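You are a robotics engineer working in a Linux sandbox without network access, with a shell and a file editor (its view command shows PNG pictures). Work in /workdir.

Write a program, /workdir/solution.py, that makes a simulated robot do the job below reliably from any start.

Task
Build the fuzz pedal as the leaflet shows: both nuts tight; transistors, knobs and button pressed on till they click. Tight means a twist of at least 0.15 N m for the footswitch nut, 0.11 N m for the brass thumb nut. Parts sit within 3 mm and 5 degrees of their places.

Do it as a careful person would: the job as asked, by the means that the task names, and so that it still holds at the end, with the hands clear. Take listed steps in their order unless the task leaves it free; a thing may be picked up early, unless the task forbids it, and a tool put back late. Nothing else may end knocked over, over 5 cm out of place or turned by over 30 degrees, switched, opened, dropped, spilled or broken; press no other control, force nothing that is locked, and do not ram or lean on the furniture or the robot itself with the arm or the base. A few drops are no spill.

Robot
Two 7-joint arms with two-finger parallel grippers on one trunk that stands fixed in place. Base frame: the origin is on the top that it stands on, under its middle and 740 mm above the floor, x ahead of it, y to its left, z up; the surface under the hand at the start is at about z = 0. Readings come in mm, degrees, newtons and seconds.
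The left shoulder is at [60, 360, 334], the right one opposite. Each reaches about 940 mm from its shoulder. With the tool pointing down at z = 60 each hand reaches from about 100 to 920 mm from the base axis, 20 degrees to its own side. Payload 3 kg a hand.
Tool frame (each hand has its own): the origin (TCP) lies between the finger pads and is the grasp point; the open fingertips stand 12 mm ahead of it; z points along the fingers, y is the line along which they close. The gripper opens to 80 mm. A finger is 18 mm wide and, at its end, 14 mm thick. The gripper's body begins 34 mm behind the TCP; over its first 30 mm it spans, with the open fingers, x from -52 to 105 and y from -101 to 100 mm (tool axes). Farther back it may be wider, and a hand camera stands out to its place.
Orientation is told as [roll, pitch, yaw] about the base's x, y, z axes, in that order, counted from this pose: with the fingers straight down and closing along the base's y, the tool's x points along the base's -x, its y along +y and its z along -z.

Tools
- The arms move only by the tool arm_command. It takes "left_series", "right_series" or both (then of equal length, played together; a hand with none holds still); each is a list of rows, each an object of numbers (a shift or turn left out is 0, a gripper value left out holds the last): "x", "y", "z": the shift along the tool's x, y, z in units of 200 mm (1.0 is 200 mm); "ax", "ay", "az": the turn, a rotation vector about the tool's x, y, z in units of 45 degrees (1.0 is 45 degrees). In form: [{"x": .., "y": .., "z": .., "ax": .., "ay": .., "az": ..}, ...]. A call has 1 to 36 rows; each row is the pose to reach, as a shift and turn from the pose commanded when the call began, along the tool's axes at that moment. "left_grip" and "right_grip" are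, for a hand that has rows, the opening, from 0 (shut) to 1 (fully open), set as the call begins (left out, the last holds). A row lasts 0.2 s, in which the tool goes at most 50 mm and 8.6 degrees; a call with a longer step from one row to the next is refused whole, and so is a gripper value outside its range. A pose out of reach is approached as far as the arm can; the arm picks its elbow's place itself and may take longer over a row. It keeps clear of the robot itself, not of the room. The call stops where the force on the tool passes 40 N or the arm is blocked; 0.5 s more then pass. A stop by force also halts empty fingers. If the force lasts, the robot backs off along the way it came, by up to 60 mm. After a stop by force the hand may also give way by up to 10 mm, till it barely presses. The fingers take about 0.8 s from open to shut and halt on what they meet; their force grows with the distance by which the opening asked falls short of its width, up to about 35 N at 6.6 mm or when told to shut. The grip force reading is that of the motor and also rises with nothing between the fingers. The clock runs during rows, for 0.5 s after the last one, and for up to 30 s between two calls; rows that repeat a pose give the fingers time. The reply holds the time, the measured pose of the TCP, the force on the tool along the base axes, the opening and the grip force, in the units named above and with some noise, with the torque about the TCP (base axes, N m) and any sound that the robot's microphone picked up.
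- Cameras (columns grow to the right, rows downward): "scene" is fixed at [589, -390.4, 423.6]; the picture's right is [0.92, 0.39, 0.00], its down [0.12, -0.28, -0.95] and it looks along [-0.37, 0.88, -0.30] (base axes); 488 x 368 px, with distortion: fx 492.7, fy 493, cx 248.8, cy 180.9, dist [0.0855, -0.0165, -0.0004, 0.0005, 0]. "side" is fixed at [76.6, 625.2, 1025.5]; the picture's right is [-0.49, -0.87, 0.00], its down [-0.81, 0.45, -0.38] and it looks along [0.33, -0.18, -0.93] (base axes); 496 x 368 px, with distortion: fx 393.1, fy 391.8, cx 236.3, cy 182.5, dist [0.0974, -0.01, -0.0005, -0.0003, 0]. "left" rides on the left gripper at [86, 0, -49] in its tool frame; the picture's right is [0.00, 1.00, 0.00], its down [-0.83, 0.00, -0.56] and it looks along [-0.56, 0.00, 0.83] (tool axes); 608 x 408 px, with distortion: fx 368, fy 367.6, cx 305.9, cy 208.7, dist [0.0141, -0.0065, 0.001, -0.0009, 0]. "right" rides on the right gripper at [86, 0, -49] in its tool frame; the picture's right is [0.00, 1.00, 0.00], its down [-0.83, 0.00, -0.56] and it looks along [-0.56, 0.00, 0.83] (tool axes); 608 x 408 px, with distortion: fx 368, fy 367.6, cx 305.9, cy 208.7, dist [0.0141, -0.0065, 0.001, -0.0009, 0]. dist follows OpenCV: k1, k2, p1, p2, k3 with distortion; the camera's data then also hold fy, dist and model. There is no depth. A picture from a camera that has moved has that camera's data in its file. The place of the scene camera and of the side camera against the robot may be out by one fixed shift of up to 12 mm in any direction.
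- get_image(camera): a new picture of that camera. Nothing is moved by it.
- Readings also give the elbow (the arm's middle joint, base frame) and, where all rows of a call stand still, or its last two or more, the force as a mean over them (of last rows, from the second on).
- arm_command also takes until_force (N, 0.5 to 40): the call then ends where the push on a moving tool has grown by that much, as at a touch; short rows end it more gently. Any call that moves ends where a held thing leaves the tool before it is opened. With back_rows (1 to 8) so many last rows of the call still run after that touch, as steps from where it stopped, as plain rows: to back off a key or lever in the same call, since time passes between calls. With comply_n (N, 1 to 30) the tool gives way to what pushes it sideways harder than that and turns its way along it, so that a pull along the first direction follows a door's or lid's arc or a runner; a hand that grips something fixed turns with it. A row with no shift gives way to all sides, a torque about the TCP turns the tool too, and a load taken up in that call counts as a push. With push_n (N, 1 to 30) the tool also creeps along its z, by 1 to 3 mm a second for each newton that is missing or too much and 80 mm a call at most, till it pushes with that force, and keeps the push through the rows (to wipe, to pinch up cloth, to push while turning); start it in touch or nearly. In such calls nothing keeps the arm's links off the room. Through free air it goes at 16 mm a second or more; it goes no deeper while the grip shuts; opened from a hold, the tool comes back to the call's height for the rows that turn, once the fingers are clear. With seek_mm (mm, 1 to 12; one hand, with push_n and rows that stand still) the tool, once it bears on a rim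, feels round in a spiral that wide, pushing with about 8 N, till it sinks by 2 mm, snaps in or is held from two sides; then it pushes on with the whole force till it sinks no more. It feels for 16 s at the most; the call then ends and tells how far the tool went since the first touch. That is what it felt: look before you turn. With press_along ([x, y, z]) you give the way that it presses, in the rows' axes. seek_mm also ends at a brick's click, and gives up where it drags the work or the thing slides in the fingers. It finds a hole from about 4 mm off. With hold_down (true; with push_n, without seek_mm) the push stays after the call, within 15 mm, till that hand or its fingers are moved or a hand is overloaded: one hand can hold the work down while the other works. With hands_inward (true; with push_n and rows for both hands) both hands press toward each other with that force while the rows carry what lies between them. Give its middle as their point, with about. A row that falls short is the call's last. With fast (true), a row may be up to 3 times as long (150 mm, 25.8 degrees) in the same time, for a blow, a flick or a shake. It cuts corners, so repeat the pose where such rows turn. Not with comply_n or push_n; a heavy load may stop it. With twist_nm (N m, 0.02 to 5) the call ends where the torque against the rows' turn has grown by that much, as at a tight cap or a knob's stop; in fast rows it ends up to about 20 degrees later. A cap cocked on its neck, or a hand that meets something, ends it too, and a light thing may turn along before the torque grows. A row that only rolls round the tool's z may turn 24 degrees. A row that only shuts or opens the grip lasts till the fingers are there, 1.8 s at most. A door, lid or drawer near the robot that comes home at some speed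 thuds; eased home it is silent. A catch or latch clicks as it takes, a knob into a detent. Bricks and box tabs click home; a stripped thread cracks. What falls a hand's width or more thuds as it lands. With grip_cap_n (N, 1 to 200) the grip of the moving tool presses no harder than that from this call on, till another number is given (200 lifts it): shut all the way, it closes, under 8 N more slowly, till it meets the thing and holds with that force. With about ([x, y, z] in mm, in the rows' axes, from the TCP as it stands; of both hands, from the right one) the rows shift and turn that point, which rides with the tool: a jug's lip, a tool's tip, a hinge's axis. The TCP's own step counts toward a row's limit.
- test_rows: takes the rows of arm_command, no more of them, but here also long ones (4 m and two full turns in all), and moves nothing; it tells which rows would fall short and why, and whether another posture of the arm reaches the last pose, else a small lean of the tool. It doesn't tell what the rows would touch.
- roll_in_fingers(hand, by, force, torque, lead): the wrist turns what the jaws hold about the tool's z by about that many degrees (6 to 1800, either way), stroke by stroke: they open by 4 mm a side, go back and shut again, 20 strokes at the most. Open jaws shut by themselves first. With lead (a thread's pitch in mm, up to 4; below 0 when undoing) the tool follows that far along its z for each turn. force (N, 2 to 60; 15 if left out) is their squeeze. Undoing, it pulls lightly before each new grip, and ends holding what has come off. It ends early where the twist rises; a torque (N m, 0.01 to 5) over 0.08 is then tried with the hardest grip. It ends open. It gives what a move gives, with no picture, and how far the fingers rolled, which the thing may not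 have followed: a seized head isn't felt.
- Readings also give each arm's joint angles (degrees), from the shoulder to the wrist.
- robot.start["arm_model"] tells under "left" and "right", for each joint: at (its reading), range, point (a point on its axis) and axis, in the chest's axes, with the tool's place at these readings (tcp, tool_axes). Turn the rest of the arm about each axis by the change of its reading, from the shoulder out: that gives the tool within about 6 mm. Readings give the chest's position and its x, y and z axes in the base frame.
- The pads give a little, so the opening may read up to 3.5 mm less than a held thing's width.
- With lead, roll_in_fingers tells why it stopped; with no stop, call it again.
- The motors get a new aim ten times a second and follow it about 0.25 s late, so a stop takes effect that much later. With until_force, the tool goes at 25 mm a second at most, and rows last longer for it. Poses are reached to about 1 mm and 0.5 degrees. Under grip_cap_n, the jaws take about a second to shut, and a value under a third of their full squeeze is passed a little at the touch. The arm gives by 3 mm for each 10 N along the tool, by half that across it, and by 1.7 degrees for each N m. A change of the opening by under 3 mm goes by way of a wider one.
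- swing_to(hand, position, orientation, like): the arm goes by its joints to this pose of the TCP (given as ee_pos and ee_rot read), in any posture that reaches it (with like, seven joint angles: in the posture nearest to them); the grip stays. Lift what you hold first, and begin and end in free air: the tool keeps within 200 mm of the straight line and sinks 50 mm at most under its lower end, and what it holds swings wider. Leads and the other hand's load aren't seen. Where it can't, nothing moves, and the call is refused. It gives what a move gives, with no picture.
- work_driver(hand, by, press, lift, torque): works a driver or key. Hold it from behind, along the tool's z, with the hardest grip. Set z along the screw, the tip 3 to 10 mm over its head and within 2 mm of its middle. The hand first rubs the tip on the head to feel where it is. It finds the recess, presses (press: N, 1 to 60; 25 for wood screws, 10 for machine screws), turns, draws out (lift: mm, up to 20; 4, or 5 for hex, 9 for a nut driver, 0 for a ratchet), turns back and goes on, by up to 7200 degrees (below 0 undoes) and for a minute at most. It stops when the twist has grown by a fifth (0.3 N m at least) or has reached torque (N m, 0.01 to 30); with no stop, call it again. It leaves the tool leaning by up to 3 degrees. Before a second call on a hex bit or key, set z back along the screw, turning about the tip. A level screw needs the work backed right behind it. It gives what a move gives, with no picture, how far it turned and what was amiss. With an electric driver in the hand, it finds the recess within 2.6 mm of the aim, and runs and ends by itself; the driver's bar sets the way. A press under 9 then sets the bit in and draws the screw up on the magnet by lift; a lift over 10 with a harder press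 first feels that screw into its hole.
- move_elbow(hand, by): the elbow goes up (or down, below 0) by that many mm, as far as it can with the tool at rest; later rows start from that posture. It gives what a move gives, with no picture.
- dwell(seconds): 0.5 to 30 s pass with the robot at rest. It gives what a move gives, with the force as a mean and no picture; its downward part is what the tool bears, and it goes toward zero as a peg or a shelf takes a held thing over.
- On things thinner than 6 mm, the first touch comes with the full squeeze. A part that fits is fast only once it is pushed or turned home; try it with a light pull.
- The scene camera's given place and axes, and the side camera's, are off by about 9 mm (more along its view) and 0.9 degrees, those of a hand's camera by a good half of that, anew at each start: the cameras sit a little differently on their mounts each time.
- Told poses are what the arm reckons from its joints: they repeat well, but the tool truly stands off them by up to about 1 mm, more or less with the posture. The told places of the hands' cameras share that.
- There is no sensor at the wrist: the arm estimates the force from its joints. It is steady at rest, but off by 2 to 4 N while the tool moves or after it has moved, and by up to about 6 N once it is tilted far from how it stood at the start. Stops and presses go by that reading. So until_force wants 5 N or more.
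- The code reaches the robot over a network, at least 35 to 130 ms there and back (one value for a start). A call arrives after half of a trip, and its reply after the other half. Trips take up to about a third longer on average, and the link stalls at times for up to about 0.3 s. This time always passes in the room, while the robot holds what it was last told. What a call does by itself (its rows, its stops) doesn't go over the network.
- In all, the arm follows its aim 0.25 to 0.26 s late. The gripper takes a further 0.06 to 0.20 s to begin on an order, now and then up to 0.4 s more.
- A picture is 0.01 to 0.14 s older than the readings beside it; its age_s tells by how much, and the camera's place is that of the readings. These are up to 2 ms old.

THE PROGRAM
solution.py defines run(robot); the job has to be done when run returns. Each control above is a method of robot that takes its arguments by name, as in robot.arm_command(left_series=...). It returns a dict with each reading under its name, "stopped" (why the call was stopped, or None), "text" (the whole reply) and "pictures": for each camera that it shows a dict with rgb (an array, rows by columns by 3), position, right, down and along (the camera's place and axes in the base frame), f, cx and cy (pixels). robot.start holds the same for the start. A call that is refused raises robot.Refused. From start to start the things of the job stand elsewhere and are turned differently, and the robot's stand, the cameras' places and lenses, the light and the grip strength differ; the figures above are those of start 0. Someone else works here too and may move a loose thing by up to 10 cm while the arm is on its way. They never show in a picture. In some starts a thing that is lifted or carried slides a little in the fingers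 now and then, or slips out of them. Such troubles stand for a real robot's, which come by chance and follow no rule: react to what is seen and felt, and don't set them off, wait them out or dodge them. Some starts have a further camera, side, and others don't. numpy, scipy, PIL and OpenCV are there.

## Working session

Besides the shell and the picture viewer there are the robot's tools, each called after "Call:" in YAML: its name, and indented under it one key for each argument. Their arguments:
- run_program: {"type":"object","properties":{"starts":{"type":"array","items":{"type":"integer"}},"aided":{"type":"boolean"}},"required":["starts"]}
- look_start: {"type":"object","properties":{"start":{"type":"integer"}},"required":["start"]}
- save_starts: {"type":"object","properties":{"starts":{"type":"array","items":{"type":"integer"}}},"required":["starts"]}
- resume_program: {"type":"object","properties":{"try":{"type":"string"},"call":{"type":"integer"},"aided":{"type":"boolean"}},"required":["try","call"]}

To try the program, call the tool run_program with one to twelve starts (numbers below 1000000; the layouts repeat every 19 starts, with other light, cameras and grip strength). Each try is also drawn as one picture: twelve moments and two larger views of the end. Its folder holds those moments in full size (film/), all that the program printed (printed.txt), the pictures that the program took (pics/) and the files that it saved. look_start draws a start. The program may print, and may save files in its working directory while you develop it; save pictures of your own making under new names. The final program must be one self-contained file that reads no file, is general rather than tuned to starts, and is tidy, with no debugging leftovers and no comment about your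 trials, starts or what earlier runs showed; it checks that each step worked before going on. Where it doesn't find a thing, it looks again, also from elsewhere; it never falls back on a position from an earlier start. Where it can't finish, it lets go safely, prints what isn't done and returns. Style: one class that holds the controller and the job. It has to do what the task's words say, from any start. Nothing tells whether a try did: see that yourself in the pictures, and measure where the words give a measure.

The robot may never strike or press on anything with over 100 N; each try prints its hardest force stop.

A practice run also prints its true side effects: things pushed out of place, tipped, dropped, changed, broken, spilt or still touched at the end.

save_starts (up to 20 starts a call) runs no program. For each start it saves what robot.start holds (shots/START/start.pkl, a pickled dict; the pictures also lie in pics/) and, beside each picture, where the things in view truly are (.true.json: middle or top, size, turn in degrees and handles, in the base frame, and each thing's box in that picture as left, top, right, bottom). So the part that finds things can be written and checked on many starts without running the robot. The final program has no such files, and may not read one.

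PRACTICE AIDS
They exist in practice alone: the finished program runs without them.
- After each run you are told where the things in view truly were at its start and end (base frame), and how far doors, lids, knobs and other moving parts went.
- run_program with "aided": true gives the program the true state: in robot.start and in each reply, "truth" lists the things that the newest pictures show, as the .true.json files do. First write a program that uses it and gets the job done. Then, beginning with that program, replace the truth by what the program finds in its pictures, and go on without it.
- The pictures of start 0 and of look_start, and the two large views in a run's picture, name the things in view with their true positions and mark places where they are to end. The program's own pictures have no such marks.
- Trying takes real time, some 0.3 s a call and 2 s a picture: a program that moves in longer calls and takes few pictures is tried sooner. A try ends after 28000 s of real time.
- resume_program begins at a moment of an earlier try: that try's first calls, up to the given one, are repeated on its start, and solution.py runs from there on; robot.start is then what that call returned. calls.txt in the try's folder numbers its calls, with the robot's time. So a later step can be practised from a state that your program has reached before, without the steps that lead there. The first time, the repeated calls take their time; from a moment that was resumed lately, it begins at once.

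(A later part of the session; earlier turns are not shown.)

Call:
run_program:
  starts: [190,196,199,200,201,203,205,207,192,206,208,204]
  aided: true

```text
start 190: the program ran to its end; ended at 1460 s after 900 calls; force stops 0; side effects: none; picture: runs/073_start190/film.png
truly, at the start (base frame, mm): pedal base middle [224.0, 680.0, 29.0], turned -179.0 degrees; pedal battery middle [407.0, 278.0, 9.0], turned 88.0 degrees; fuzz circuit board middle [267.0, 399.0, 18.0], turned 128.0 degrees; spacer middle [439.0, 616.0, 9.0], turned 2.0 degrees; spacer middle [382.0, 512.0, 9.0], turned 148.0 degrees; footswitch middle [213.0, 314.0, 25.0], turned 126.0 degrees; pedal cover middle [398.0, 704.0, 22.0], turned -91.0 degrees; transistor middle [410.0, 457.0, 8.0], turned 12.0 degrees; pedal knob middle [211.0, 530.0, 8.0], turned 126.0 degrees; transistor middle [296.0, 226.0, 8.0], turned 54.0 degrees; pedal knob middle [261.0, 510.0, 8.0], turned -89.0 degrees; footswitch nut middle [408.0, 572.0, 5.0], turned 139.0 degrees; brass thumb nut middle [358.0, 555.0, 6.0], turned 83.0 degrees; footswitch button middle [171.0, 532.0, 6.0], turned -84.0 degrees; guitar leaflet middle [620.0, -150.0, 133.0], turned -90.0 degrees; switch tip middle [436.0, 165.0, 9.0], turned -90.0 degrees
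truly, at the end (base frame, mm): pedal base middle [182.0, 673.0, 29.0], turned -89.0 degrees; pedal battery middle [212.0, 674.0, 15.0], turned -89.0 degrees; fuzz circuit board middle [209.0, 674.0, 44.0], turned -90.0 degrees; spacer middle [252.0, 674.0, 37.0], turned 0.0 degrees; spacer middle [168.0, 673.0, 37.0], turned -138.0 degrees; footswitch middle [120.0, 673.0, 43.0], turned -90.0 degrees; pedal cover middle [182.0, 674.0, 27.0], turned -89.0 degrees; transistor middle [192.0, 687.0, 36.0], turned 86.0 degrees; pedal knob middle [220.0, 688.0, 59.0], turned 172.0 degrees; transistor middle [192.0, 660.0, 36.0], turned -35.0 degrees; pedal knob middle [220.0, 659.0, 59.0], turned -42.0 degrees; footswitch nut middle [120.0, 673.0, 53.0], turned 169.0 degrees; brass thumb nut middle [252.0, 674.0, 54.0], turned 64.0 degrees; footswitch button middle [120.0, 673.0, 67.0], turned 171.0 degrees
setbacks 0 real 2241

start 196: the program ran to its end; ended at 1287 s after 770 calls; force stops 0; side effects: none; picture: runs/073_start196/film.png
truly, at the start (base frame, mm): pedal base middle [377.0, 162.0, 29.0], turned -90.0 degrees; pedal battery middle [207.0, -59.0, 9.0], turned -83.0 degrees; fuzz circuit board middle [349.0, 15.0, 18.0], turned -91.0 degrees; spacer middle [463.0, -8.0, 9.0], turned -123.0 degrees; spacer middle [249.0, 10.0, 9.0], turned -49.0 degrees; footswitch middle [253.0, 59.0, 25.0], turned -68.0 degrees; pedal cover middle [317.0, 328.0, 22.0], turned -92.0 degrees; transistor middle [242.0, 116.0, 8.0], turned 132.0 degrees; pedal knob middle [404.0, 414.0, 8.0], turned 87.0 degrees; transistor middle [499.0, -97.0, 8.0], turned -101.0 degrees; pedal knob middle [448.0, 445.0, 8.0], turned 88.0 degrees; footswitch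 nut middle [98.0, 218.0, 5.0], turned 169.0 degrees; brass thumb nut middle [398.0, 258.0, 6.0], turned -34.0 degrees; footswitch button middle [243.0, 243.0, 6.0], turned 167.0 degrees; pedal leaflet middle [609.0, 150.0, 133.0], turned -86.0 degrees; switch tip middle [436.0, -135.0, 9.0], turned -90.0 degrees
truly, at the end (base frame, mm): pedal base middle [379.0, 164.0, 29.0], turned -91.0 degrees; pedal battery middle [409.0, 163.0, 15.0], turned -90.0 degrees; fuzz circuit board middle [407.0, 164.0, 44.0], turned -91.0 degrees; spacer middle [365.0, 164.0, 37.0], turned -143.0 degrees; spacer middle [449.0, 163.0, 37.0], turned -93.0 degrees; footswitch middle [318.0, 165.0, 43.0], turned -91.0 degrees; pedal cover middle [380.0, 165.0, 28.0], turned -91.0 degrees; transistor middle [389.0, 178.0, 36.0], turned 101.0 degrees; pedal knob middle [417.0, 149.0, 59.0], turned 102.0 degrees; transistor middle [389.0, 151.0, 36.0], turned -118.0 degrees; pedal knob middle [417.0, 178.0, 59.0], turned -33.0 degrees; footswitch nut middle [318.0, 165.0, 53.0], turned 109.0 degrees; brass thumb nut middle [449.0, 163.0, 54.0], turned 71.0 degrees; footswitch button middle [318.0, 165.0, 67.0], turned 150.0 degrees
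setbacks 1 real 2101

start 199: the program ran to its end; ended at 1735 s after 1097 calls; force stops 0; side effects: none; picture: runs/073_start199/film.png
truly, at the start (base frame, mm): pedal base middle [362.0, 454.0, 29.0], turned -67.0 degrees; pedal battery middle [421.0, -17.0, 9.0], turned -100.0 degrees; fuzz circuit board middle [310.0, 127.0, 18.0], turned 178.0 degrees; spacer middle [191.0, 178.0, 9.0], turned -89.0 degrees; spacer middle [257.0, 31.0, 9.0], turned -170.0 degrees; footswitch middle [206.0, -71.0, 25.0], turned 48.0 degrees; pedal cover middle [356.0, 280.0, 22.0], turned -112.0 degrees; transistor middle [231.0, 86.0, 8.0], turned 46.0 degrees; pedal knob middle [363.0, 187.0, 8.0], turned -111.0 degrees; transistor middle [489.0, 254.0, 8.0], turned 174.0 degrees; pedal knob middle [69.0, 172.0, 8.0], turned -100.0 degrees; footswitch nut middle [217.0, 359.0, 5.0], turned 43.0 degrees; brass thumb nut middle [238.0, 218.0, 6.0], turned -170.0 degrees; footswitch button middle [415.0, 166.0, 6.0], turned 95.0 degrees; pedal leaflet middle [620.0, 240.0, 133.0], turned -89.0 degrees; switch tip middle [436.0, -135.0, 9.0], turned -90.0 degrees
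truly, at the end (base frame, mm): pedal base middle [397.0, -16.0, 29.0], turned -60.0 degrees; pedal battery middle [423.0, -2.0, 15.0], turned -60.0 degrees; fuzz circuit board middle [421.0, -3.0, 44.0], turned -61.0 degrees; spacer middle [458.0, 18.0, 37.0], turned 123.0 degrees; spacer middle [384.0, -23.0, 37.0], turned -156.0 degrees; footswitch middle [343.0, -47.0, 43.0], turned 26.0 degrees; pedal cover middle [397.0, -16.0, 28.0], turned -60.0 degrees; pedal knob middle [437.0, -11.0, 59.0], turned -171.0 degrees; pedal knob middle [423.0, 15.0, 59.0], turned 177.0 degrees; footswitch nut middle [343.0, -47.0, 53.0], turned -61.0 degrees; brass thumb nut middle [458.0, 18.0, 54.0], turned -135.0 degrees; footswitch button middle [343.0, -47.0, 67.0], turned 109.0 degrees
setbacks 16 real 2434

start 200: the program ran to its end; ended at 1468 s after 918 calls; force stops 1, the hardest at 40 N; side effects: none; picture: runs/073_start200/film.png
truly, at the start (base frame, mm): pedal base middle [188.0, 167.0, 29.0], turned -115.0 degrees; pedal battery middle [302.0, -40.0, 9.0], turned 118.0 degrees; fuzz circuit board middle [443.0, 4.0, 18.0], turned -50.0 degrees; spacer middle [384.0, -87.0, 9.0], turned 98.0 degrees; spacer middle [360.0, 144.0, 9.0], turned -111.0 degrees; footswitch middle [421.0, 108.0, 25.0], turned 137.0 degrees; pedal cover middle [417.0, 287.0, 22.0], turned 112.0 degrees; transistor middle [430.0, 161.0, 8.0], turned -14.0 degrees; pedal knob middle [232.0, 42.0, 8.0], turned 179.0 degrees; transistor middle [196.0, -50.0, 8.0], turned 60.0 degrees; pedal knob middle [494.0, 390.0, 8.0], turned 158.0 degrees; footswitch nut middle [234.0, 340.0, 5.0], turned 99.0 degrees; brass thumb nut middle [404.0, 458.0, 6.0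], turned -108.0 degrees; footswitch button middle [412.0, 377.0, 6.0], turned 58.0 degrees; pedal leaflet middle [623.0, 183.0, 133.0], turned -90.0 degrees; switch tip middle [436.0, -135.0, 9.0], turned -90.0 degrees
truly, at the end (base frame, mm): pedal base middle [199.0, 162.0, 29.0], turned -87.0 degrees; pedal battery middle [229.0, 164.0, 15.0], turned -87.0 degrees; fuzz circuit board middle [225.0, 163.0, 44.0], turned -87.0 degrees; spacer middle [268.0, 165.0, 37.0], turned -177.0 degrees; spacer middle [184.0, 161.0, 37.0], turned -57.0 degrees; footswitch middle [137.0, 159.0, 43.0], turned 90.0 degrees; pedal cover middle [198.0, 163.0, 28.0], turned -87.0 degrees; transistor middle [207.0, 176.0, 36.0], turned -55.0 degrees; pedal knob middle [235.0, 178.0, 59.0], turned -161.0 degrees; transistor middle [209.0, 149.0, 36.0], turned 78.0 degrees; pedal knob middle [237.0, 149.0, 59.0], turned -49.0 degrees; footswitch nut middle [137.0, 159.0, 53.0], turned 132.0 degrees; brass thumb nut middle [268.0, 166.0, 54.0], turned 72.0 degrees; footswitch button middle [137.0, 159.0, 67.0], turned -178.0 degrees
setbacks 0 real 2242

start 201: the program ran to its end; ended at 1172 s after 760 calls; force stops 0; side effects: none; picture: runs/073_start201/film.png
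truly, at the start (base frame, mm): pedal base middle [321.0, 184.0, 29.0], turned 97.0 degrees; pedal battery middle [421.0, 23.0, 9.0], turned -12.0 degrees; fuzz circuit board middle [291.0, 3.0, 18.0], turned -88.0 degrees; spacer middle [235.0, -96.0, 9.0], turned 41.0 degrees; spacer middle [164.0, 294.0, 9.0], turned 160.0 degrees; footswitch middle [467.0, 87.0, 25.0], turned 3.0 degrees; pedal cover middle [357.0, 362.0, 22.0], turned -21.0 degrees; transistor middle [41.0, 68.0, 8.0], turned 1.0 degrees; pedal knob middle [240.0, 258.0, 8.0], turned -5.0 degrees; transistor middle [190.0, 9.0, 8.0], turned 19.0 degrees; pedal knob middle [484.0, 127.0, 8.0], turned -48.0 degrees; footswitch nut middle [318.0, 487.0, 5.0], turned -89.0 degrees; brass thumb nut middle [441.0, 469.0, 6.0], turned -27.0 degrees; footswitch button middle [209.0, 374.0, 6.0], turned -99.0 degrees; pedal leaflet middle [612.0, 170.0, 133.0], turned -90.0 degrees; switch tip middle [436.0, -135.0, 9.0], turned -90.0 degrees
truly, at the end (base frame, mm): pedal base middle [324.0, 188.0, 29.0], turned 97.0 degrees; pedal battery middle [294.0, 184.0, 15.0], turned 97.0 degrees; fuzz circuit board middle [297.0, 185.0, 44.0], turned 97.0 degrees; spacer middle [338.0, 190.0, 37.0], turned 134.0 degrees; spacer middle [255.0, 180.0, 37.0], turned -82.0 degrees; footswitch middle [385.0, 195.0, 43.0], turned 95.0 degrees; pedal cover middle [324.0, 188.0, 28.0], turned 97.0 degrees; transistor middle [313.0, 201.0, 36.0], turned -53.0 degrees; pedal knob middle [288.0, 169.0, 59.0], turned -75.0 degrees; transistor middle [316.0, 174.0, 36.0], turned 10.0 degrees; pedal knob middle [285.0, 198.0, 59.0], turned -161.0 degrees; footswitch nut middle [385.0, 195.0, 53.0], turned 178.0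 degrees; brass thumb nut middle [254.0, 179.0, 54.0], turned -53.0 degrees; footswitch button middle [385.0, 195.0, 67.0], turned -121.0 degrees
setbacks 2 real 1916

start 203: the program ran to its end; ended at 1302 s after 813 calls; force stops 0; side effects: none; picture: runs/073_start203/film.png
truly, at the start (base frame, mm): pedal base middle [310.0, 176.0, 29.0], turned -92.0 degrees; pedal battery middle [168.0, 268.0, 9.0], turned 6.0 degrees; fuzz circuit board middle [337.0, 41.0, 18.0], turned 32.0 degrees; spacer middle [315.0, -88.0, 9.0], turned -52.0 degrees; spacer middle [483.0, 30.0, 9.0], turned 69.0 degrees; footswitch middle [334.0, -45.0, 25.0], turned -41.0 degrees; pedal cover middle [298.0, 329.0, 22.0], turned -89.0 degrees; transistor middle [211.0, 69.0, 8.0], turned -4.0 degrees; pedal knob middle [444.0, 394.0, 8.0], turned -91.0 degrees; transistor middle [235.0, 102.0, 8.0], turned 126.0 degrees; pedal knob middle [440.0, 92.0, 8.0], turned -47.0 degrees; footswitch nut middle [272.0, 258.0, 5.0], turned -106.0 degrees; brass thumb nut middle [372.0, 263.0, 6.0], turned -78.0 degrees; footswitch button middle [328.0, 401.0, 6.0], turned 86.0 degrees; pedal leaflet middle [620.0, 170.0, 133.0], turned -90.0 degrees; switch tip middle [436.0, -135.0, 9.0], turned -90.0 degrees
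truly, at the end (base frame, mm): pedal base middle [310.0, 179.0, 29.0], turned -94.0 degrees; pedal battery middle [340.0, 178.0, 15.0], turned -94.0 degrees; fuzz circuit board middle [337.0, 178.0, 44.0], turned -94.0 degrees; spacer middle [379.0, 174.0, 37.0], turned -86.0 degrees; spacer middle [295.0, 180.0, 37.0], turned 79.0 degrees; footswitch middle [248.0, 183.0, 43.0], turned -7.0 degrees; pedal cover middle [310.0, 180.0, 28.0], turned -94.0 degrees; transistor middle [318.0, 165.0, 36.0], turned -24.0 degrees; pedal knob middle [346.0, 163.0, 59.0], turned -50.0 degrees; transistor middle [320.0, 192.0, 36.0], turned 111.0 degrees; pedal knob middle [348.0, 191.0, 59.0], turned -52.0 degrees; footswitch nut middle [248.0, 183.0, 53.0], turned 116.0 degrees; brass thumb nut middle [380.0, 174.0, 54.0], turned 145.0 degrees; footswitch button middle [248.0, 183.0, 67.0], turned -133.0 degrees
setbacks 1 real 2103

start 205: the program ran to its end; ended at 1179 s after 746 calls; force stops 0; side effects: none; picture: runs/073_start205/film.png
truly, at the start (base frame, mm): pedal base middle [343.0, 181.0, 29.0], turned -91.0 degrees; pedal battery middle [440.0, 67.0, 9.0], turned 142.0 degrees; fuzz circuit board middle [185.0, 264.0, 18.0], turned -171.0 degrees; spacer middle [335.0, 26.0, 9.0], turned 109.0 degrees; spacer middle [179.0, 163.0, 9.0], turned -11.0 degrees; footswitch middle [151.0, 73.0, 25.0], turned -141.0 degrees; pedal cover middle [355.0, 307.0, 22.0], turned 110.0 degrees; transistor middle [368.0, -28.0, 8.0], turned 11.0 degrees; pedal knob middle [257.0, 114.0, 8.0], turned -48.0 degrees; transistor middle [285.0, -94.0, 8.0], turned -26.0 degrees; pedal knob middle [233.0, 418.0, 8.0], turned 133.0 degrees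; footswitch nut middle [203.0, 58.0, 5.0], turned -150.0 degrees; brass thumb nut middle [382.0, 40.0, 6.0], turned 21.0 degrees; footswitch button middle [384.0, 455.0, 6.0], turned -177.0 degrees; pedal leaflet middle [611.0, 181.0, 133.0], turned -87.0 degrees; switch tip middle [436.0, -135.0, 9.0], turned -90.0 degrees
truly, at the end (base frame, mm): pedal base middle [344.0, 182.0, 29.0], turned -91.0 degrees; pedal battery middle [374.0, 181.0, 15.0], turned -91.0 degrees; fuzz circuit board middle [372.0, 181.0, 44.0], turned -92.0 degrees; spacer middle [414.0, 180.0, 37.0], turned 121.0 degrees; spacer middle [330.0, 182.0, 37.0], turned -89.0 degrees; footswitch middle [282.0, 183.0, 43.0], turned 176.0 degrees; pedal cover middle [345.0, 182.0, 28.0], turned -91.0 degrees; transistor middle [355.0, 195.0, 36.0], turned 24.0 degrees; pedal knob middle [382.0, 167.0, 59.0], turned -64.0 degrees; transistor middle [354.0, 168.0, 36.0], turned -73.0 degrees; pedal knob middle [383.0, 196.0, 59.0], turned 12.0 degrees; footswitch nut middle [282.0, 183.0, 53.0], turned 129.0 degrees; brass thumb nut middle [414.0, 180.0, 54.0], turned 5.0 degrees; footswitch button middle [282.0, 183.0, 67.0], turned 122.0 degrees
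setbacks 0 real 1935

start 207: the program ran to its end; ended at 1422 s after 860 calls; force stops 0; side effects: none; picture: runs/073_start207/film.png
truly, at the start (base frame, mm): pedal base middle [289.0, 242.0, 29.0], turned -81.0 degrees; pedal battery middle [111.0, 216.0, 9.0], turned 78.0 degrees; fuzz circuit board middle [148.0, 551.0, 18.0], turned 126.0 degrees; spacer middle [411.0, 251.0, 9.0], turned -13.0 degrees; spacer middle [318.0, 68.0, 9.0], turned 79.0 degrees; footswitch middle [410.0, 362.0, 25.0], turned -51.0 degrees; pedal cover middle [291.0, 356.0, 22.0], turned -85.0 degrees; transistor middle [157.0, 294.0, 8.0], turned 40.0 degrees; pedal knob middle [266.0, 539.0, 8.0], turned -6.0 degrees; transistor middle [156.0, 117.0, 8.0], turned 58.0 degrees; pedal knob middle [256.0, 465.0, 8.0], turned -124.0 degrees; footswitch nut middle [161.0, 409.0, 5.0], turned -66.0 degrees; brass thumb nut middle [374.0, 437.0, 6.0], turned -14.0 degrees; footswitch button middle [435.0, 434.0, 6.0], turned 46.0 degrees; switch tip middle [386.0, -35.0, 9.0], turned -90.0 degrees; pedal leaflet middle [570.0, 270.0, 133.0], turned -90.0 degrees
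truly, at the end (base frame, mm): pedal base middle [275.0, 187.0, 29.0], turned -21.0 degrees; pedal battery middle [286.0, 215.0, 15.0], turned -21.0 degrees; spacer middle [301.0, 252.0, 37.0], turned 25.0 degrees; spacer middle [269.0, 174.0, 37.0], turned 141.0 degrees; footswitch middle [252.0, 129.0, 43.0], turned -115.0 degrees; pedal cover middle [275.0, 187.0, 28.0], turned -21.0 degrees; pedal knob middle [302.0, 217.0, 59.0], turned -112.0 degrees; pedal knob middle [275.0, 228.0, 59.0], turned 156.0 degrees; footswitch nut middle [252.0, 129.0, 53.0], turned -179.0 degrees; brass thumb nut middle [300.0, 252.0, 54.0], turned -104.0 degrees; footswitch button middle [252.0, 129.0, 67.0], turned -170.0 degrees
setbacks 0 real 2108

start 192: the program ran to its end; ended at 1362 s after 877 calls; force stops 1, the hardest at 40 N; side effects: none; picture: runs/073_start192/film.png
truly, at the start (base frame, mm): pedal base middle [313.0, 183.0, 29.0], turned -86.0 degrees; pedal battery middle [437.0, 264.0, 9.0], turned 89.0 degrees; fuzz circuit board middle [319.0, 404.0, 18.0], turned -67.0 degrees; spacer middle [266.0, 48.0, 9.0], turned -40.0 degrees; spacer middle [477.0, 160.0, 9.0], turned -134.0 degrees; footswitch middle [331.0, 304.0, 25.0], turned 2.0 degrees; pedal cover middle [459.0, 393.0, 22.0], turned 177.0 degrees; transistor middle [209.0, 416.0, 8.0], turned 64.0 degrees; pedal knob middle [135.0, 436.0, 8.0], turned -178.0 degrees; transistor middle [496.0, 196.0, 8.0], turned 79.0 degrees; pedal knob middle [183.0, 267.0, 8.0], turned -23.0 degrees; footswitch nut middle [444.0, 526.0, 5.0], turned 117.0 degrees; brass thumb nut middle [303.0, 545.0, 6.0], turned 101.0 degrees; footswitch button middle [349.0, 531.0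, 6.0], turned 172.0 degrees; switch tip middle [436.0, -35.0, 9.0], turned -90.0 degrees; pedal leaflet middle [620.0, 270.0, 133.0], turned -90.0 degrees
truly, at the end (base frame, mm): pedal base middle [312.0, 185.0, 29.0], turned -87.0 degrees; pedal battery middle [342.0, 187.0, 15.0], turned -87.0 degrees; fuzz circuit board middle [339.0, 186.0, 44.0], turned -87.0 degrees; spacer middle [298.0, 184.0, 37.0], turned 38.0 degrees; spacer middle [382.0, 189.0, 37.0], turned -132.0 degrees; footswitch middle [250.0, 182.0, 43.0], turned 0.0 degrees; pedal cover middle [312.0, 186.0, 28.0], turned -87.0 degrees; transistor middle [323.0, 172.0, 36.0], turned 36.0 degrees; pedal knob middle [349.0, 201.0, 59.0], turned 65.0 degrees; transistor middle [321.0, 199.0, 36.0], turned -92.0 degrees; pedal knob middle [351.0, 172.0, 59.0], turned -110.0 degrees; footswitch nut middle [250.0, 182.0, 53.0], turned 57.0 degrees; brass thumb nut middle [382.0, 189.0, 54.0], turned -62.0 degrees; footswitch button middle [250.0, 182.0, 67.0], turned 175.0 degrees
setbacks 2 real 2110

start 206: the program ran to its end; ended at 1386 s after 903 calls; force stops 0; side effects: none; picture: runs/073_start206/film.png
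truly, at the start (base frame, mm): pedal base middle [122.0, 129.0, 29.0], turned -16.0 degrees; pedal battery middle [314.0, 44.0, 9.0], turned 39.0 degrees; fuzz circuit board middle [413.0, 212.0, 18.0], turned 100.0 degrees; spacer middle [472.0, -29.0, 9.0], turned -92.0 degrees; spacer middle [263.0, 157.0, 9.0], turned -15.0 degrees; footswitch middle [166.0, 5.0, 25.0], turned 95.0 degrees; pedal cover middle [359.0, 477.0, 22.0], turned -93.0 degrees; transistor middle [332.0, 175.0, 8.0], turned -128.0 degrees; pedal knob middle [428.0, 351.0, 8.0], turned -121.0 degrees; transistor middle [450.0, 145.0, 8.0], turned -111.0 degrees; pedal knob middle [402.0, 150.0, 8.0], turned 79.0 degrees; footswitch nut middle [450.0, 105.0, 5.0], turned -176.0 degrees; brass thumb nut middle [421.0, 408.0, 6.0], turned -64.0 degrees; footswitch button middle [277.0, 320.0, 6.0], turned 138.0 degrees; pedal leaflet middle [613.0, 52.0, 133.0], turned -90.0 degrees; switch tip middle [436.0, -135.0, 9.0], turned -90.0 degrees
truly, at the end (base frame, mm): pedal base middle [168.0, 122.0, 29.0], turned -135.0 degrees; pedal battery middle [190.0, 101.0, 15.0], turned -135.0 degrees; fuzz circuit board middle [188.0, 104.0, 44.0], turned -135.0 degrees; spacer middle [218.0, 73.0, 37.0], turned 1.0 degrees; spacer middle [159.0, 132.0, 37.0], turned 105.0 degrees; footswitch middle [124.0, 166.0, 43.0], turned 42.0 degrees; pedal cover middle [168.0, 123.0, 28.0], turned -136.0 degrees; transistor middle [185.0, 125.0, 36.0], turned -110.0 degrees; pedal knob middle [185.0, 86.0, 59.0], turned 35.0 degrees; transistor middle [166.0, 106.0, 36.0], turned -109.0 degrees; pedal knob middle [205.0, 106.0, 59.0], turned 48.0 degrees; footswitch nut middle [124.0, 166.0, 53.0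], turned -86.0 degrees; brass thumb nut middle [218.0, 73.0, 54.0], turned -170.0 degrees; footswitch button middle [124.0, 166.0, 67.0], turned -113.0 degrees
setbacks 1 real 2256

start 208: the program ran to its end; ended at 1649 s after 1031 calls; force stops 0; side effects: none; picture: runs/073_start208/film.png
truly, at the start (base frame, mm): pedal base middle [461.0, 733.0, 29.0], turned -90.0 degrees; pedal battery middle [350.0, 322.0, 9.0], turned -87.0 degrees; fuzz circuit board middle [180.0, 375.0, 18.0], turned 10.0 degrees; spacer middle [406.0, 445.0, 9.0], turned 84.0 degrees; spacer middle [268.0, 323.0, 9.0], turned 164.0 degrees; footswitch middle [445.0, 285.0, 25.0], turned 99.0 degrees; pedal cover middle [140.0, 627.0, 22.0], turned -78.0 degrees; pedal knob middle [410.0, 367.0, 8.0], turned 91.0 degrees; pedal knob middle [442.0, 459.0, 8.0], turned 161.0 degrees; footswitch nut middle [282.0, 364.0, 5.0], turned -138.0 degrees; brass thumb nut middle [360.0, 420.0, 6.0], turned 140.0 degrees; footswitch button middle [388.0, 490.0, 6.0], turned 145.0 degrees; pedal leaflet middle [620.0, 470.0, 133.0], turned -90.0 degrees; guitar leaflet middle [620.0, -150.0, 133.0], turned -90.0 degrees; guitar bridge middle [416.0, -390.0, 8.0], turned -86.0 degrees; tailpiece middle [421.0, -455.0, 7.0], turned -93.0 degrees
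truly, at the end (base frame, mm): pedal base middle [346.0, 717.0, 29.0], turned -91.0 degrees; pedal battery middle [376.0, 717.0, 15.0], turned -90.0 degrees; fuzz circuit board middle [374.0, 716.0, 44.0], turned -91.0 degrees; spacer middle [416.0, 716.0, 37.0], turned 172.0 degrees; footswitch middle [284.0, 718.0, 43.0], turned 176.0 degrees; pedal cover middle [346.0, 718.0, 28.0], turned -91.0 degrees; pedal knob middle [384.0, 702.0, 59.0], turned 45.0 degrees; pedal knob middle [385.0, 731.0, 59.0], turned -95.0 degrees; footswitch nut middle [284.0, 718.0, 53.0], turned 113.0 degrees; brass thumb nut middle [416.0, 716.0, 54.0], turned -47.0 degrees; footswitch button middle [284.0, 718.0, 67.0], turned 173.0 degrees
setbacks 2 real 2390

start 204: the program ran to its end; ended at 1366 s after 875 calls; force stops 0; side effects: none; picture: runs/073_start204/film.png
truly, at the start (base frame, mm): pedal base middle [361.0, 171.0, 29.0], turned -82.0 degrees; pedal battery middle [347.0, 40.0, 9.0], turned 92.0 degrees; fuzz circuit board middle [174.0, 58.0, 18.0], turned -149.0 degrees; spacer middle [305.0, 92.0, 9.0], turned 65.0 degrees; spacer middle [142.0, 212.0, 9.0], turned -6.0 degrees; footswitch middle [468.0, -92.0, 25.0], turned -173.0 degrees; pedal cover middle [335.0, 368.0, 22.0], turned -26.0 degrees; transistor middle [186.0, 200.0, 8.0], turned 145.0 degrees; pedal knob middle [491.0, 442.0, 8.0], turned -93.0 degrees; transistor middle [257.0, 241.0, 8.0], turned 112.0 degrees; pedal knob middle [194.0, 446.0, 8.0], turned -67.0 degrees; footswitch nut middle [457.0, 384.0, 5.0], turned -10.0 degrees; brass thumb nut middle [567.0, 449.0, 6.0], turned 129.0 degrees; footswitch button middle [496.0, 230.0, 6.0], turned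 -6.0 degrees; pedal leaflet middle [620.0, 170.0, 133.0], turned -90.0 degrees; switch tip middle [436.0, -135.0, 9.0], turned -90.0 degrees
truly, at the end (base frame, mm): pedal base middle [360.0, 171.0, 29.0], turned -84.0 degrees; pedal battery middle [389.0, 174.0, 15.0], turned -83.0 degrees; fuzz circuit board middle [386.0, 173.0, 44.0], turned -84.0 degrees; spacer middle [345.0, 169.0, 37.0], turned -23.0 degrees; spacer middle [429.0, 178.0, 37.0], turned -55.0 degrees; footswitch middle [298.0, 164.0, 43.0], turned -176.0 degrees; pedal cover middle [360.0, 171.0, 27.0], turned -84.0 degrees; transistor middle [368.0, 185.0, 36.0], turned 122.0 degrees; pedal knob middle [398.0, 160.0, 59.0], turned -118.0 degrees; transistor middle [370.0, 158.0, 36.0], turned 93.0 degrees; pedal knob middle [395.0, 189.0, 59.0], turned 135.0 degrees; footswitch nut middle [298.0, 164.0, 53.0], turned -134.0 degrees; brass thumb nut middle [429.0, 178.0, 54.0], turned -1.0 degrees; footswitch button middle [298.0, 164.0, 67.0], turned -179.0 degrees
setbacks 2 real 2162
```

```bash
cd /workdir; ls; cat dev/sb.sh; bash dev/sb.sh 073_start199 2 200 80
```

```text
__pycache__
dev
pics
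runs
shots
solution.py
src
src_v1
src_v2
src_v3
src_v4
src_v5
src_v6
src_v7
src_v8
src_v9
start0
#!/bin/bash
# setbacks with context
cd /workdir; for d in runs/$1*; do echo "== $d"; grep -B${2:-2} -E "SETBACK|SLID|refused" $d/trace.txt | grep -v "^--" | cut -c1-${3:-230} | tr -s ' ' | head -${4:-40}; done
== runs/073_start199
[232s #129 p45] > swing_to {'hand': 'left', 'position': [401.24321813390816, 23.99163998083907, 118.64227712332416], 'orientation': [-1.895326733598322e-07, -0.09999975258829638, 8.265362140995244],
[232s #129 p45] swing ended elsewhere left [ -64. 12. 18. -142. -8. 152. -92.] [ -63. 10. 17. -144. -6. 153. -89.]
[232s #129 p45] SETBACK the transistor slipped out of the fingers
[442s #273 p81] down 7 [-1.86 0.4 -2.51 -0.1 0.2 0.05] [-1.4 1.7 4. ]
[443s #274 p81] down 13 [-1.9 0.49 -2.41 -0.1 0.3 0.05] [-2.2 0.7 5.7]
[443s #274 p81] SETBACK the transistor did not go in
[480s #302 p86] down 17 [ 0.89 0.06 -1.07 0.3 0.2 0.01] [0.1 1.1 3.5]
[481s #303 p86] down 26 [ 1.7 -0.63 -0.37 0.1 0.2 0.01] [-4.1 -2.9 24.8]
[483s #304 p86] SETBACK the transistor did not click
[483s #304 p86] pick transistor right 6.57 [ 10.5 -0. -1.75 68.88 -0. -166.3 ]
[490s #307 p87] locate transistor 0.71 43 [ -6.18 2.68 9.55 94.4 -48.78 94.39] [18. 18. 12. 16. 15. 11. 10. 18.]
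[490s #307 p87] SETBACK the transistor does not rest as it seemed
[503s #310 p88] locate board 0.84 570 [ 0.27 0.12 -0.12 0. -0. 0.07] [305. 305.]
[504s #312 p89] locate board 0.79 539 [-0.03 -0.36 0.01 0. 0. 0.1 ] [532.]
[513s #317 p89] SETBACK there is no room to turn the transistor over
[513s #317 p89] pick transistor right 39.53 [-11.73 0. 0.15 0. 56. 0. ]
[526s #320 p90] locate transistor 0.53 59 [-0.04 -6.33 6.48 45.14 -0.02 0.01] [ 4. 11. 10. 3. 14. 5. 6. 10.]
[526s #320 p90] SETBACK the transistor does not rest as it seemed
[546s #330 p92] pick transistor right 5.35 [ -11.43 -0. 10.94 -158.93 0. -84.5 ]
[552s #333 p93] locate transistor 0.07 59 [ 0.01 5.92 15.62 44.8 0.01 -0.03] [-18. -18. -17. -14. -15. -15. -15. -15.]
[552s #333 p93] SETBACK the transistor is not where it was
[599s #365 p103] true in hand [ 4.1 -30.3 9.5] tilt 0 yaw -41
[599s #365 p104] locate board 0.38 476 [-0.06 -0.16 -0.15 -0. 0. -0.17] [91.]
[599s #365 p104] SETBACK the board is not where it was
[647s #401 p113] down 17 [-0.55 1.25 -0.95 0.2 -0.2 -0.33] [-0.9 5.7 3.6]
[648s #402 p113] down 26 [-1.32 0.88 -0.55 0.1 -0.4 -0.33] [-5.1 1.7 26.9]
[650s #403 p113] SETBACK the transistor did not click
[664s #413 p115] down 17 [-1.53 -0.44 0.35 0.1 -0.1 -0.05] [ 1. -0.4 16.1]
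[665s #414 p115] down 26 [-2.02 -0.73 0.65 0.2 -0.2 -0.05] [-4.1 4.7 35.2]
[667s #415 p115] SETBACK the transistor did not click
[675s #420 p116] locate transistor 0.71 36 [ 1.79 -2.26 0.03 -0. 0. -0. ] [-1. 16. 9. 11. 15. 4. 14. 1.]
[676s #422 p117] locate transistor 0.72 76 [-0.22 0.15 -0.15 -0. 0. 0. ] [32.]
[678s #423 p117] SETBACK the fingers met something on the way to the transistor
[680s #425 p117] pick transistor right 7.73 [-10.34 -0. -1.88 52.63 0. 172.13]
[684s #428 p118] locate transistor 0.71 36 [ 0.28 -1.75 -0.03 0. 0. 0. ] [16. 14. 12. 10. 8. 6. 12. 8.]
[684s #428 p118] SETBACK there is no room for this grip on the transistor
[815s #522 p141] pick spacer right 1.94 [ 0. 0. 17. 0. 180. 0.]
[817s #524 p142] locate spacer 0.10 93 [-7.83 -8.2 0.01 -0. 0. 0. ] [-27. -19.]
[817s #524 p142] SETBACK the spacer is not where it was
[964s #625 p169] > swing_to {'hand': 'right', 'position': [252.75780360261075, 72.66503453474996, 88.66046835646978], 'orientation': [-0.09999999466586008, -18.099999998514992, 164.9539684549161], '
[964s #625 p169] swing ended elsewhere right [ 2. 30. 55. -139. -15. 150. -52.] [ 3. 31. 56. -139. -16. 151. -48.]
[964s #625 p169] SETBACK the knob slipped out of the fingers
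[1302s #813 p209] locate cover 0.96 202 [ 0.84 -0.35 -0.15 0. -0. 0.35] [131. 132.]
[1302s #813 p209] grip footswitch nut 0.08 0.79 2.68 9.14 [-0.46 0.02 -2.57 0. -0.3 0. ]
[1302s #813 p209] SETBACK the footswitch nut has slid in the fingers
[1657s #1030 p255] locate cover 0.78 206 [-0.55 -0.04 -0.78 0. 0. -0.37] [202.]
[1657s #1030 p255] grip knob 0.15 0.78 2.68 7.78 [ 0.47 0.02 -2.61 -0. -0.16 -0. ]
[1657s #1030 p255] SETBACK the knob has slid in the fingers
```

```bash
cd /workdir; cat src/00_head.py src/10_init.py
```

```text
"""Build the fuzz pedal as its leaflet shows.

Lengths are in mm, poses are 4 x 4 matrices in the base frame. A part's frame has its origin under
its middle, z up and x towards the end of the pedal that carries the tall stud.
"""
import heapq
from functools import cache
from itertools import islice
from types import SimpleNamespace

import cv2
import numpy as np
from scipy.spatial.transform import Rotation


def box(x, y, length, width, low, high):
    return ('box', x, y, length / 2, width / 2, low, high)


def cylinder(x, y, diameter, low, high, top_diameter=None):
    return ('cylinder', x, y, diameter / 2, (top_diameter or diameter) / 2, low, high)


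def rim(x, y, diameter, height):
    return ('rim', x, y, diameter / 2, diameter / 2, height, height)


def frame(x=0.0, y=0.0, z=0.0, yaw=0.0, pitch=0.0, roll=0.0):
    pose = np.eye(4)
    pose[:3, :3] = Rotation.from_euler('xyz', [roll, pitch, yaw], degrees=True).as_matrix()
    pose[:3, 3] = x, y, z
    return pose


def nudge(vector):
    """The pose made of a shift and a rotation vector in degrees."""
    pose = np.eye(4)
    pose[:3, :3] = cv2.Rodrigues(np.radians(np.array(vector[3:], float)))[0]
    pose[:3, 3] = vector[:3]
    return pose


def offset(start, end):
    """Shift and rotation vector (degrees) from one pose to another, along the first one's axes."""
    change = inverse(start) @ end
    return np.r_[change[:3, 3], Rotation.from_matrix(change[:3, :3]).as_rotvec(degrees=True)]


def carry(pose, points):
    moved = points @ np.swapaxes(pose[..., :3, :3], -1, -2)
    return moved + (pose[:3, 3] if pose.ndim == 2 else pose[:, None, :3, 3])


def above(pose, rise):
    """The tool pose drawn back along the fingers till it is so much higher."""
    pose = np.array(pose)
    pose[..., :3, 3] += pose[..., :3, 2] * rise / np.minimum(pose[..., 2:3, 2], -0.5)
    return pose


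def turned(pose, axis, angle):
    """The pose turned about an upright axis through a point."""
    return frame(*axis, angle) @ frame(*-axis) @ pose


def heading(pose):
    return np.degrees(np.arctan2(pose[1, 0], pose[0, 0]))


def length(vectors):
    return np.sqrt((np.asarray(vectors) ** 2).sum(-1))


def solid(*gaps):
    """Signed distance from a box, given the distances from its faces."""
    gaps = np.array(gaps)
    return np.sqrt((np.maximum(gaps, 0) ** 2).sum(0)) + np.minimum(gaps.max(0), 0)


def attitude(pose):
    """1 for a part that stands, 0 for one that lies on its side, -1 for one that stands on its head."""
    return int(round(pose[2, 2]))


def resting(kind, up):
    """A part's pose in some attitude, from the point under its middle; one that lies has its top towards x."""
    _, _, _, radius, _, _, height = SHAPES[kind][0]
    dome = 2 * (kind == 'button')
    return {1: np.eye(4), 0: frame(-height / 2, 0, radius, pitch=90), -1: frame(z=height + dome, roll=180)}[up]


def among(thing, things):
    return any(thing is other for other in things)


inverse = np.linalg.inv
BOTH = (1, -1)
HANDS = ('left', 'right')
FIXED = (0, 0, 0, 0, 0, 0)
DOWN = np.diag([-1.0, 1.0, -1.0, 1.0])

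# The arm's links as (offset along x, twist about x, offset along z), and balls that cover each link.
LINKS = [(0, 0, 0), (0, -90, 0), (0, 90, 316), (82.5, 90, 0), (-82.5, -90, 384), (0, 90, 0), (88, 90, 0)]
WRIST_TO_TCP = 207
BALLS = np.array(
    [(0, 0, y, z, r) for y, z, r in ((-75, 0, 60), (-30, -50, 60), (0, -120, 60), (0, -180, 60))]
    + [(1, 0, y, z, r) for y, z, r in ((0, 75, 60), (-55, 35, 60), (-120, 0, 60), (-175, 0, 60))]
    + [(2, 0, 0, -85, 58), (2, 45, 30, -40, 56), (2, 82, 58, 0, 58)]
    + [(3, 0, 0, 56, 58), (3, -45, 45, 30, 56), (3, -82, 95, 0, 60)]
    + [(4, 0, 0, -220, 60), (4, 0, 45, -170, 50), (4, 0, 82, -120, 36), (4, 0, 92, -65, 40), (4, 0, 75, 0, 56)]
    + [(5, 0, 0, 5, 54), (5, 85, 32, 0, 52), (5, 88, -15, 0, 48), (6, 0, 0, 75, 48)]
    + [(7, 0, y, z, r) for y in (-74, -38, 0, 38, 74) for z, r in ((-62, 30), (-95, 33))]
    + [(7, 0, 64, -122, 30), (7, 0, -64, -122, 30), (7, -28, 0, -62, 30), (7, -28, 0, -92, 30)]
    + [(7, 93, 0, -72, 25), (7, 50, 0, -100, 20), (7, 0, 0, -8, 20)], float)
HAND_CORNERS = np.array([(-52, y, z) for y in (-22, 0, 22) for z in (-46, -100)] + [(93.5, 0, -48), (112, 0, -80)]
                        + [(x, y, -38) for x in (-28, 28) for y in range(-100, 101, 25)])
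# Points of the hand, and how far the robot keeps each from the axis of an arm's column.
KEEP_OFF = np.array([(x, y * side, z, r) for side in BOTH for x, y, z, r in (
    (0, 78, -49, 122), (-2, 82, -96, 118), (106, 9, -70, 103), (-47, 14, -49, 103), (9, 0, -126, 154), (0, 15, 0, 85))])
OUTER_BALLS = slice(18, None)
INNER_BALLS = slice(0, 9)
PARKED = np.radians([0, -30, 0, -105, 0, 90, 0])

SHAPES = {
    'base': [box(0, 0, 180, 64, 2.5, 6), box(-62, 0, 27.8, 27.8, 6, 24.7), box(-62, 0, 21.6, 21.6, 24.7, 24.7),
             cylinder(-14, 0, 6, 6, 43), cylinder(70, 0, 6, 6, 55.8)]
    + [cylinder(x, 20 * side, 5, 6, 26) for x in (-4, 64) for side in BOTH]
    + [box(30 + 26.6 * end, 0, 2.8, 33.6, 6, 13.7) for end in BOTH]
    + [box(30 + 20.1 * end, 15.4 * side, 15.8, 2.8, 6, 13.7) for end in BOTH for side in BOTH],
    'battery': [box(0, 0, 48.5, 26.5, 0, 17.5)],
    'board': [box(0, 0, 103, 46, 0, 1.65), rim(-41.5, 0, 7.8, 1.65), rim(42.5, 0, 7.8, 1.65)]
    + [piece for side in BOTH for piece in (
        cylinder(-17.5, 13.5 * side, 16, 1.65, 6.1), rim(-17.5, 13.5 * side, 10.45, 6.1),
        cylinder(10.5, 14.5 * side, 15.8, 1.65, 18.15), cylinder(10.5, 14.5 * side, 6, 18.15, 34.8))],
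    'transistor': [cylinder(0, 0, 9.5, 0, 14.3)],
    'spacer': [cylinder(0, 0, 13, 0, 16.4), rim(0, 0, 7, 16.4), rim(0, 0, 7, -0.1)],
    'footswitch': [box(0, 0, 19.6, 19.6, 0, 27), cylinder(0, 0, 11.2, 27, 40), cylinder(0, 0, 7.7, 40, 49)],
    'cover': [box(0, 0, 172, 56, 0, 43), rim(-62, 0, 13.4, 43), rim(70, 0, 7.5, 43),
              rim(38, 14.5, 8.75, 43), rim(38, -14.5, 8.75, 43)],
    'thumb nut': [cylinder(0, 0, 15.6, 0, 10), rim(0, 0, 6.7, 10), rim(0, 0, 6.7, -0.1)],
    'footswitch nut': [cylinder(0, 0, 23.2, 0, 8.4), rim(0, 0, 12.6, 8.4), rim(0, 0, 12.6, -0.1)],
    'knob': [cylinder(0, 0, 17, 0, 14.5, 15), rim(0, 0, 11.3, 14.6), rim(0, 0, 6.8, -0.1)],
    'button': [cylinder(0, 0, 22, 0, 10), rim(0, 0, 8.5, -0.1)],
    'guitar knob': [cylinder(0, 0, 23.5, 0, 15, 22), rim(0, 0, 17.2, 15.5)],
    'guitar switch tip': [cylinder(0, 0, 12, 0, 17.2, 6.4)],
}
# The colours of each kind of thing and where they show; the first one is where the search for it starts.
PAINT = {
    'cover': [('yellow', rim(-42, 0, 8, 43)), ('yellow', box(0, 0, 164, 49, 43, 43)), ('plain', box(0, 0, 220, 104, 22, 22))],
    'base': [('dark', rim(-62, 0, 8, 18)), ('dark', box(-62, 0, 24.5, 24.5, 24, 24)), ('dark', box(3.4, 0, 0.1, 30, 12, 12)),
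             ('dark', box(56.6, 0, 0.1, 30, 12, 12)), ('not dark', box(-62, 0, 46, 54, 6, 6))],
    'board': [('green', rim(32, 0, 4, 1)), ('green', box(0, 0, 97, 40, 1, 1)), ('plain', box(0, 0, 115, 58, 0, 0)),
              ('light', rim(-17.5, 13.5, 13.2, 6)), ('light', rim(-17.5, -13.5, 13.2, 6))],
    'battery': [('green', rim(16, 0, 4, 17.5)), ('green', box(0, 0, 42, 22, 17.5, 17.5))],
    'footswitch': [('blue', rim(0, 0, 16, 14)), ('blue', box(0, 0, 17, 17, 26, 26))],
    'transistor': [('red', rim(0, 0, 4, 12))],
    'thumb nut': [('yellow', rim(0, 0, 12, 9))],
    'spacer': [('light', rim(0, 0, 10, 16.7))],
    'knob': [('light', rim(0, 0, 13.5, 14))],
    'footswitch nut': [('odd', rim(0, 0, 19, 9)), ('plain', rim(0, 0, 19, 9))],
    'button': [('dark', rim(0, 0, 17, 9)), ('dark', rim(0, 0, 7, 11))],
    'guitar knob': [('dark', rim(0, 0, 21.5, 12))],
    'guitar switch tip': [('light', rim(0, 0, 4, 14))],
}
# Further colours that show when a thing stands alone on the table.
PAINT_ALONE = {
    'cover': [('dark', rim(-62, 0, 3, 43))],
    'base': [('plain', box(30, 0, 24, 14, 6, 6))],
    'board': [],
    'battery': [('plain', box(0, 0, 68, 46, 9, 9))],
    'footswitch': [('plain', rim(0, 0, 50, 14))],
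    'transistor': [('plain', rim(0, 0, 24, 8))],
    'thumb nut': [('plain', rim(0, 0, 28, 5))],
    'spacer': [('not light', rim(0, 0, 2, 16.7)), ('not light', rim(0, 0, 24, 14))],
    'knob': [('not light', rim(0, 0, 28, 10)), ('not dark', rim(0, 0, 4, 14.7))],
    'footswitch nut': [('not light', rim(0, 0, 4, 9)), ('not odd', rim(0, 0, 42, 4))],
    'button': [('not dark', rim(0, 0, 38, 5))],
    'guitar knob': [('not dark', rim(0, 0, 9, 15)), ('not dark', rim(0, 0, 42, 7))],
    'guitar switch tip': [('not light', rim(0, 0, 20, 10))],
}
# Points that are white on the battery's label, and green when it lies the other way round.
LABEL = np.array([(x, y, 17.5) for x, y in ((-5.5, 5), (2.5, 8), (2.5, 2.3), (-1, 2.2), (-2.7, -5), (2, -6.7))])
ANY_TURN = tuple(range(0, 360, 15))
SYMMETRY = {'base': (0,), 'battery': (0,), 'board': (0,), 'cover': (0,), 'footswitch': (0, 90, 180, 270)}
SEARCH_TURNS = {**dict.fromkeys(SYMMETRY, (-6, -3, 0, 3, 6)), 'footswitch': range(-42, 45, 7)}
# How a part is held: where (x, y), how far the fingertips stay over its foot, its width there, and the hand's turns.
HOLDS = {
    'base': [(-14, 0, 30, 6, ANY_TURN[::2])],
    'battery': [(0, 0, 4, 26.5, (0, 180))],
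    'board': [(10.5, 0, 5, 44.8, (0, 180))],
    'transistor': [(0, 0, 6.5, 9.6, (0,))],
    'spacer': [(0, 0, 5, 13, (0,))],
    'footswitch': [(0, 0, 10, 19.8, (0,))],
    'cover': [(-34, 0, 20, 56, (0,)), (34, 0, 20, 56, (180,))],
    'thumb nut': [(0, 0, 2.5, 16, (0,))],
    'footswitch nut': [(0, 0, 2.5, 24, (0,))],
    'knob': [(0, 0, 3, 16.5, (0,))],
    'button': [(0, 0, 2.5, 22, (0,))],
}
# Further holds that serve to fetch a part from a tight corner, but not to fit it.
SPARE_HOLDS = {
    'base': [(-62, 0, 10, 27.8, (0, 90, 180, 270)), (70, 0, 40, 6, ANY_TURN[::2])],
    'battery': [(0, 0, 4, 48, (90, 270)), (14, 0, 4, 26.5, (0, 180)), (-14, 0, 4, 26.5, (0, 180))],
    'board': [(10.5, 14.5 * side, 20, 6, ANY_TURN[::2]) for side in BOTH],
    'transistor': [(0, 0, 2, 9.6, (0,))],
    'spacer': [(0, 0, 2, 13, (0,))],
    'footswitch': [(0, 0, 28, 11.8, (0, 22, 45, 68))],
    'cover': [(x, 0, 20, 56, (0, 180)) for x in (0, 54, -54, 74, -74)],
}
# Leans of the hand, each with how far the part then stands ahead of the grasp point.
LEANS = [(0, 0), (-18, 0), (20, 0), (-34, 0), (40, 0), (-34, 4), (55, 4), (-34, 7), (55, 7), (58, 7), (55, 9), (62, 9)]
# Leans of the hand for taking a part that lies on its side and for standing it up; it rights itself by the rest.
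TUMBLES = [(-34, 45), (45, -34)]
PECKS = [(0, 0), (1, 0), (-1, 0), (0, 1), (0, -1), (1.4, 1), (-1.4, -1), (1.4, -1), (-1.4, 1), (2.2, 0), (-2.2, 0)]
CALIBRATION_VIEWS = [(0, 0, (-70, -20, 200)), (0, 0, (70, -20, 200)), (60, 30, (0, 0, 200)), (120, 0, (0, -55, 170)),
                     (180, 25, (-70, -20, 210)), (180, 25, (70, -20, 210)), (240, 0, (0, 25, 220)), (300, 30, (0, -45, 190))]
CAMERA_ERRORS = (-24, -16, -8, 0, 8, 16, 24)
HOVER = 72
ATTEMPTS = 30
REPEATS = 7
WALL_GAP = 12
WORK_WIDTH = 720
GUITAR_HEIGHT = 36
RAKE = 75
LARGE = ('cover', 'board', 'base')
BLIND_HOLES = ('knob', 'button')
# The leaflet's steps: part, what it goes on, its seat there, how far over the seat it is still clear, and the way.
STEPS = [SimpleNamespace(kind=kind, host=host, seat=frame(*seat), entry=entry, way=way) for kind, host, seat, entry, way in (
    ('battery', 'base', (30, 0, 6), 8, 'lay'),
    ('board', 'base', (27.5, 0, 26), 31, 'lay'),
    ('transistor', 'board', (-17.5, 13.5, 1.65), 4.5, 'press'),
    ('transistor', 'board', (-17.5, -13.5, 1.65), 4.5, 'press'),
    ('spacer', 'base', (-14, 0, 27.65), 16.5, 'lay'),
    ('spacer', 'base', (70, 0, 27.65), 29.5, 'lay'),
    ('footswitch', 'base', (-62, 0, 18), 7, 'lay'),
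    ('cover', 'base', (0, 0, 6), 62, 'lay'),
    ('thumb nut', 'cover', (70, 0, 43), 8, 'screw'),
    ('footswitch nut', 'cover', (-62, 0, 43), 20, 'screw'),
    ('knob', 'cover', (38, 14.5, 45), 11, 'press'),
    ('knob', 'cover', (38, -14.5, 45), 11, 'press'),
    ('button', 'cover', (-62, 0, 54), 9, 'press'))]
TIGHT = {'thumb nut': 0.11, 'footswitch nut': 0.15}
NUT_HEIGHT = {'thumb nut': 11.0, 'footswitch nut': 9.0}
THREAD_PITCH = 1.0
THREAD_LENGTH = 5.5
TIGHTENING_STROKES = 42
TWIST_ERROR = 0.25
STRANGERS = ['guitar knob'] * 3 + ['guitar switch tip']
LEAFLET_LEAN = np.radians(27)
TRAVEL_FLOOR = 74


class PedalBuilder:
    """Controls both arms, finds the parts with the hand cameras and builds the pedal."""

    def __init__(self, robot):
        self.robot = robot
        self.wall = 530.0
        self.leaflet = frame(450, 600)
        self.things = [SimpleNamespace(kind=kind, pose=None, seat=None, near=None, misfits=0)
                       for kind in ['base'] + [step.kind for step in STEPS] + STRANGERS]
        self.things[0].seat = np.eye(4)
        self.random, self.whim = np.random.default_rng(1), 0.0
        self.known_edges, self.fittings, self.reserved = {}, [], []
        self.todo, self.resumed = list(STEPS), None
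        self.arms = [self.make_arm(hand) for hand in HANDS]

    def log(self, *words):
        print(*words)

    def trace(self, *words):
        pass
```

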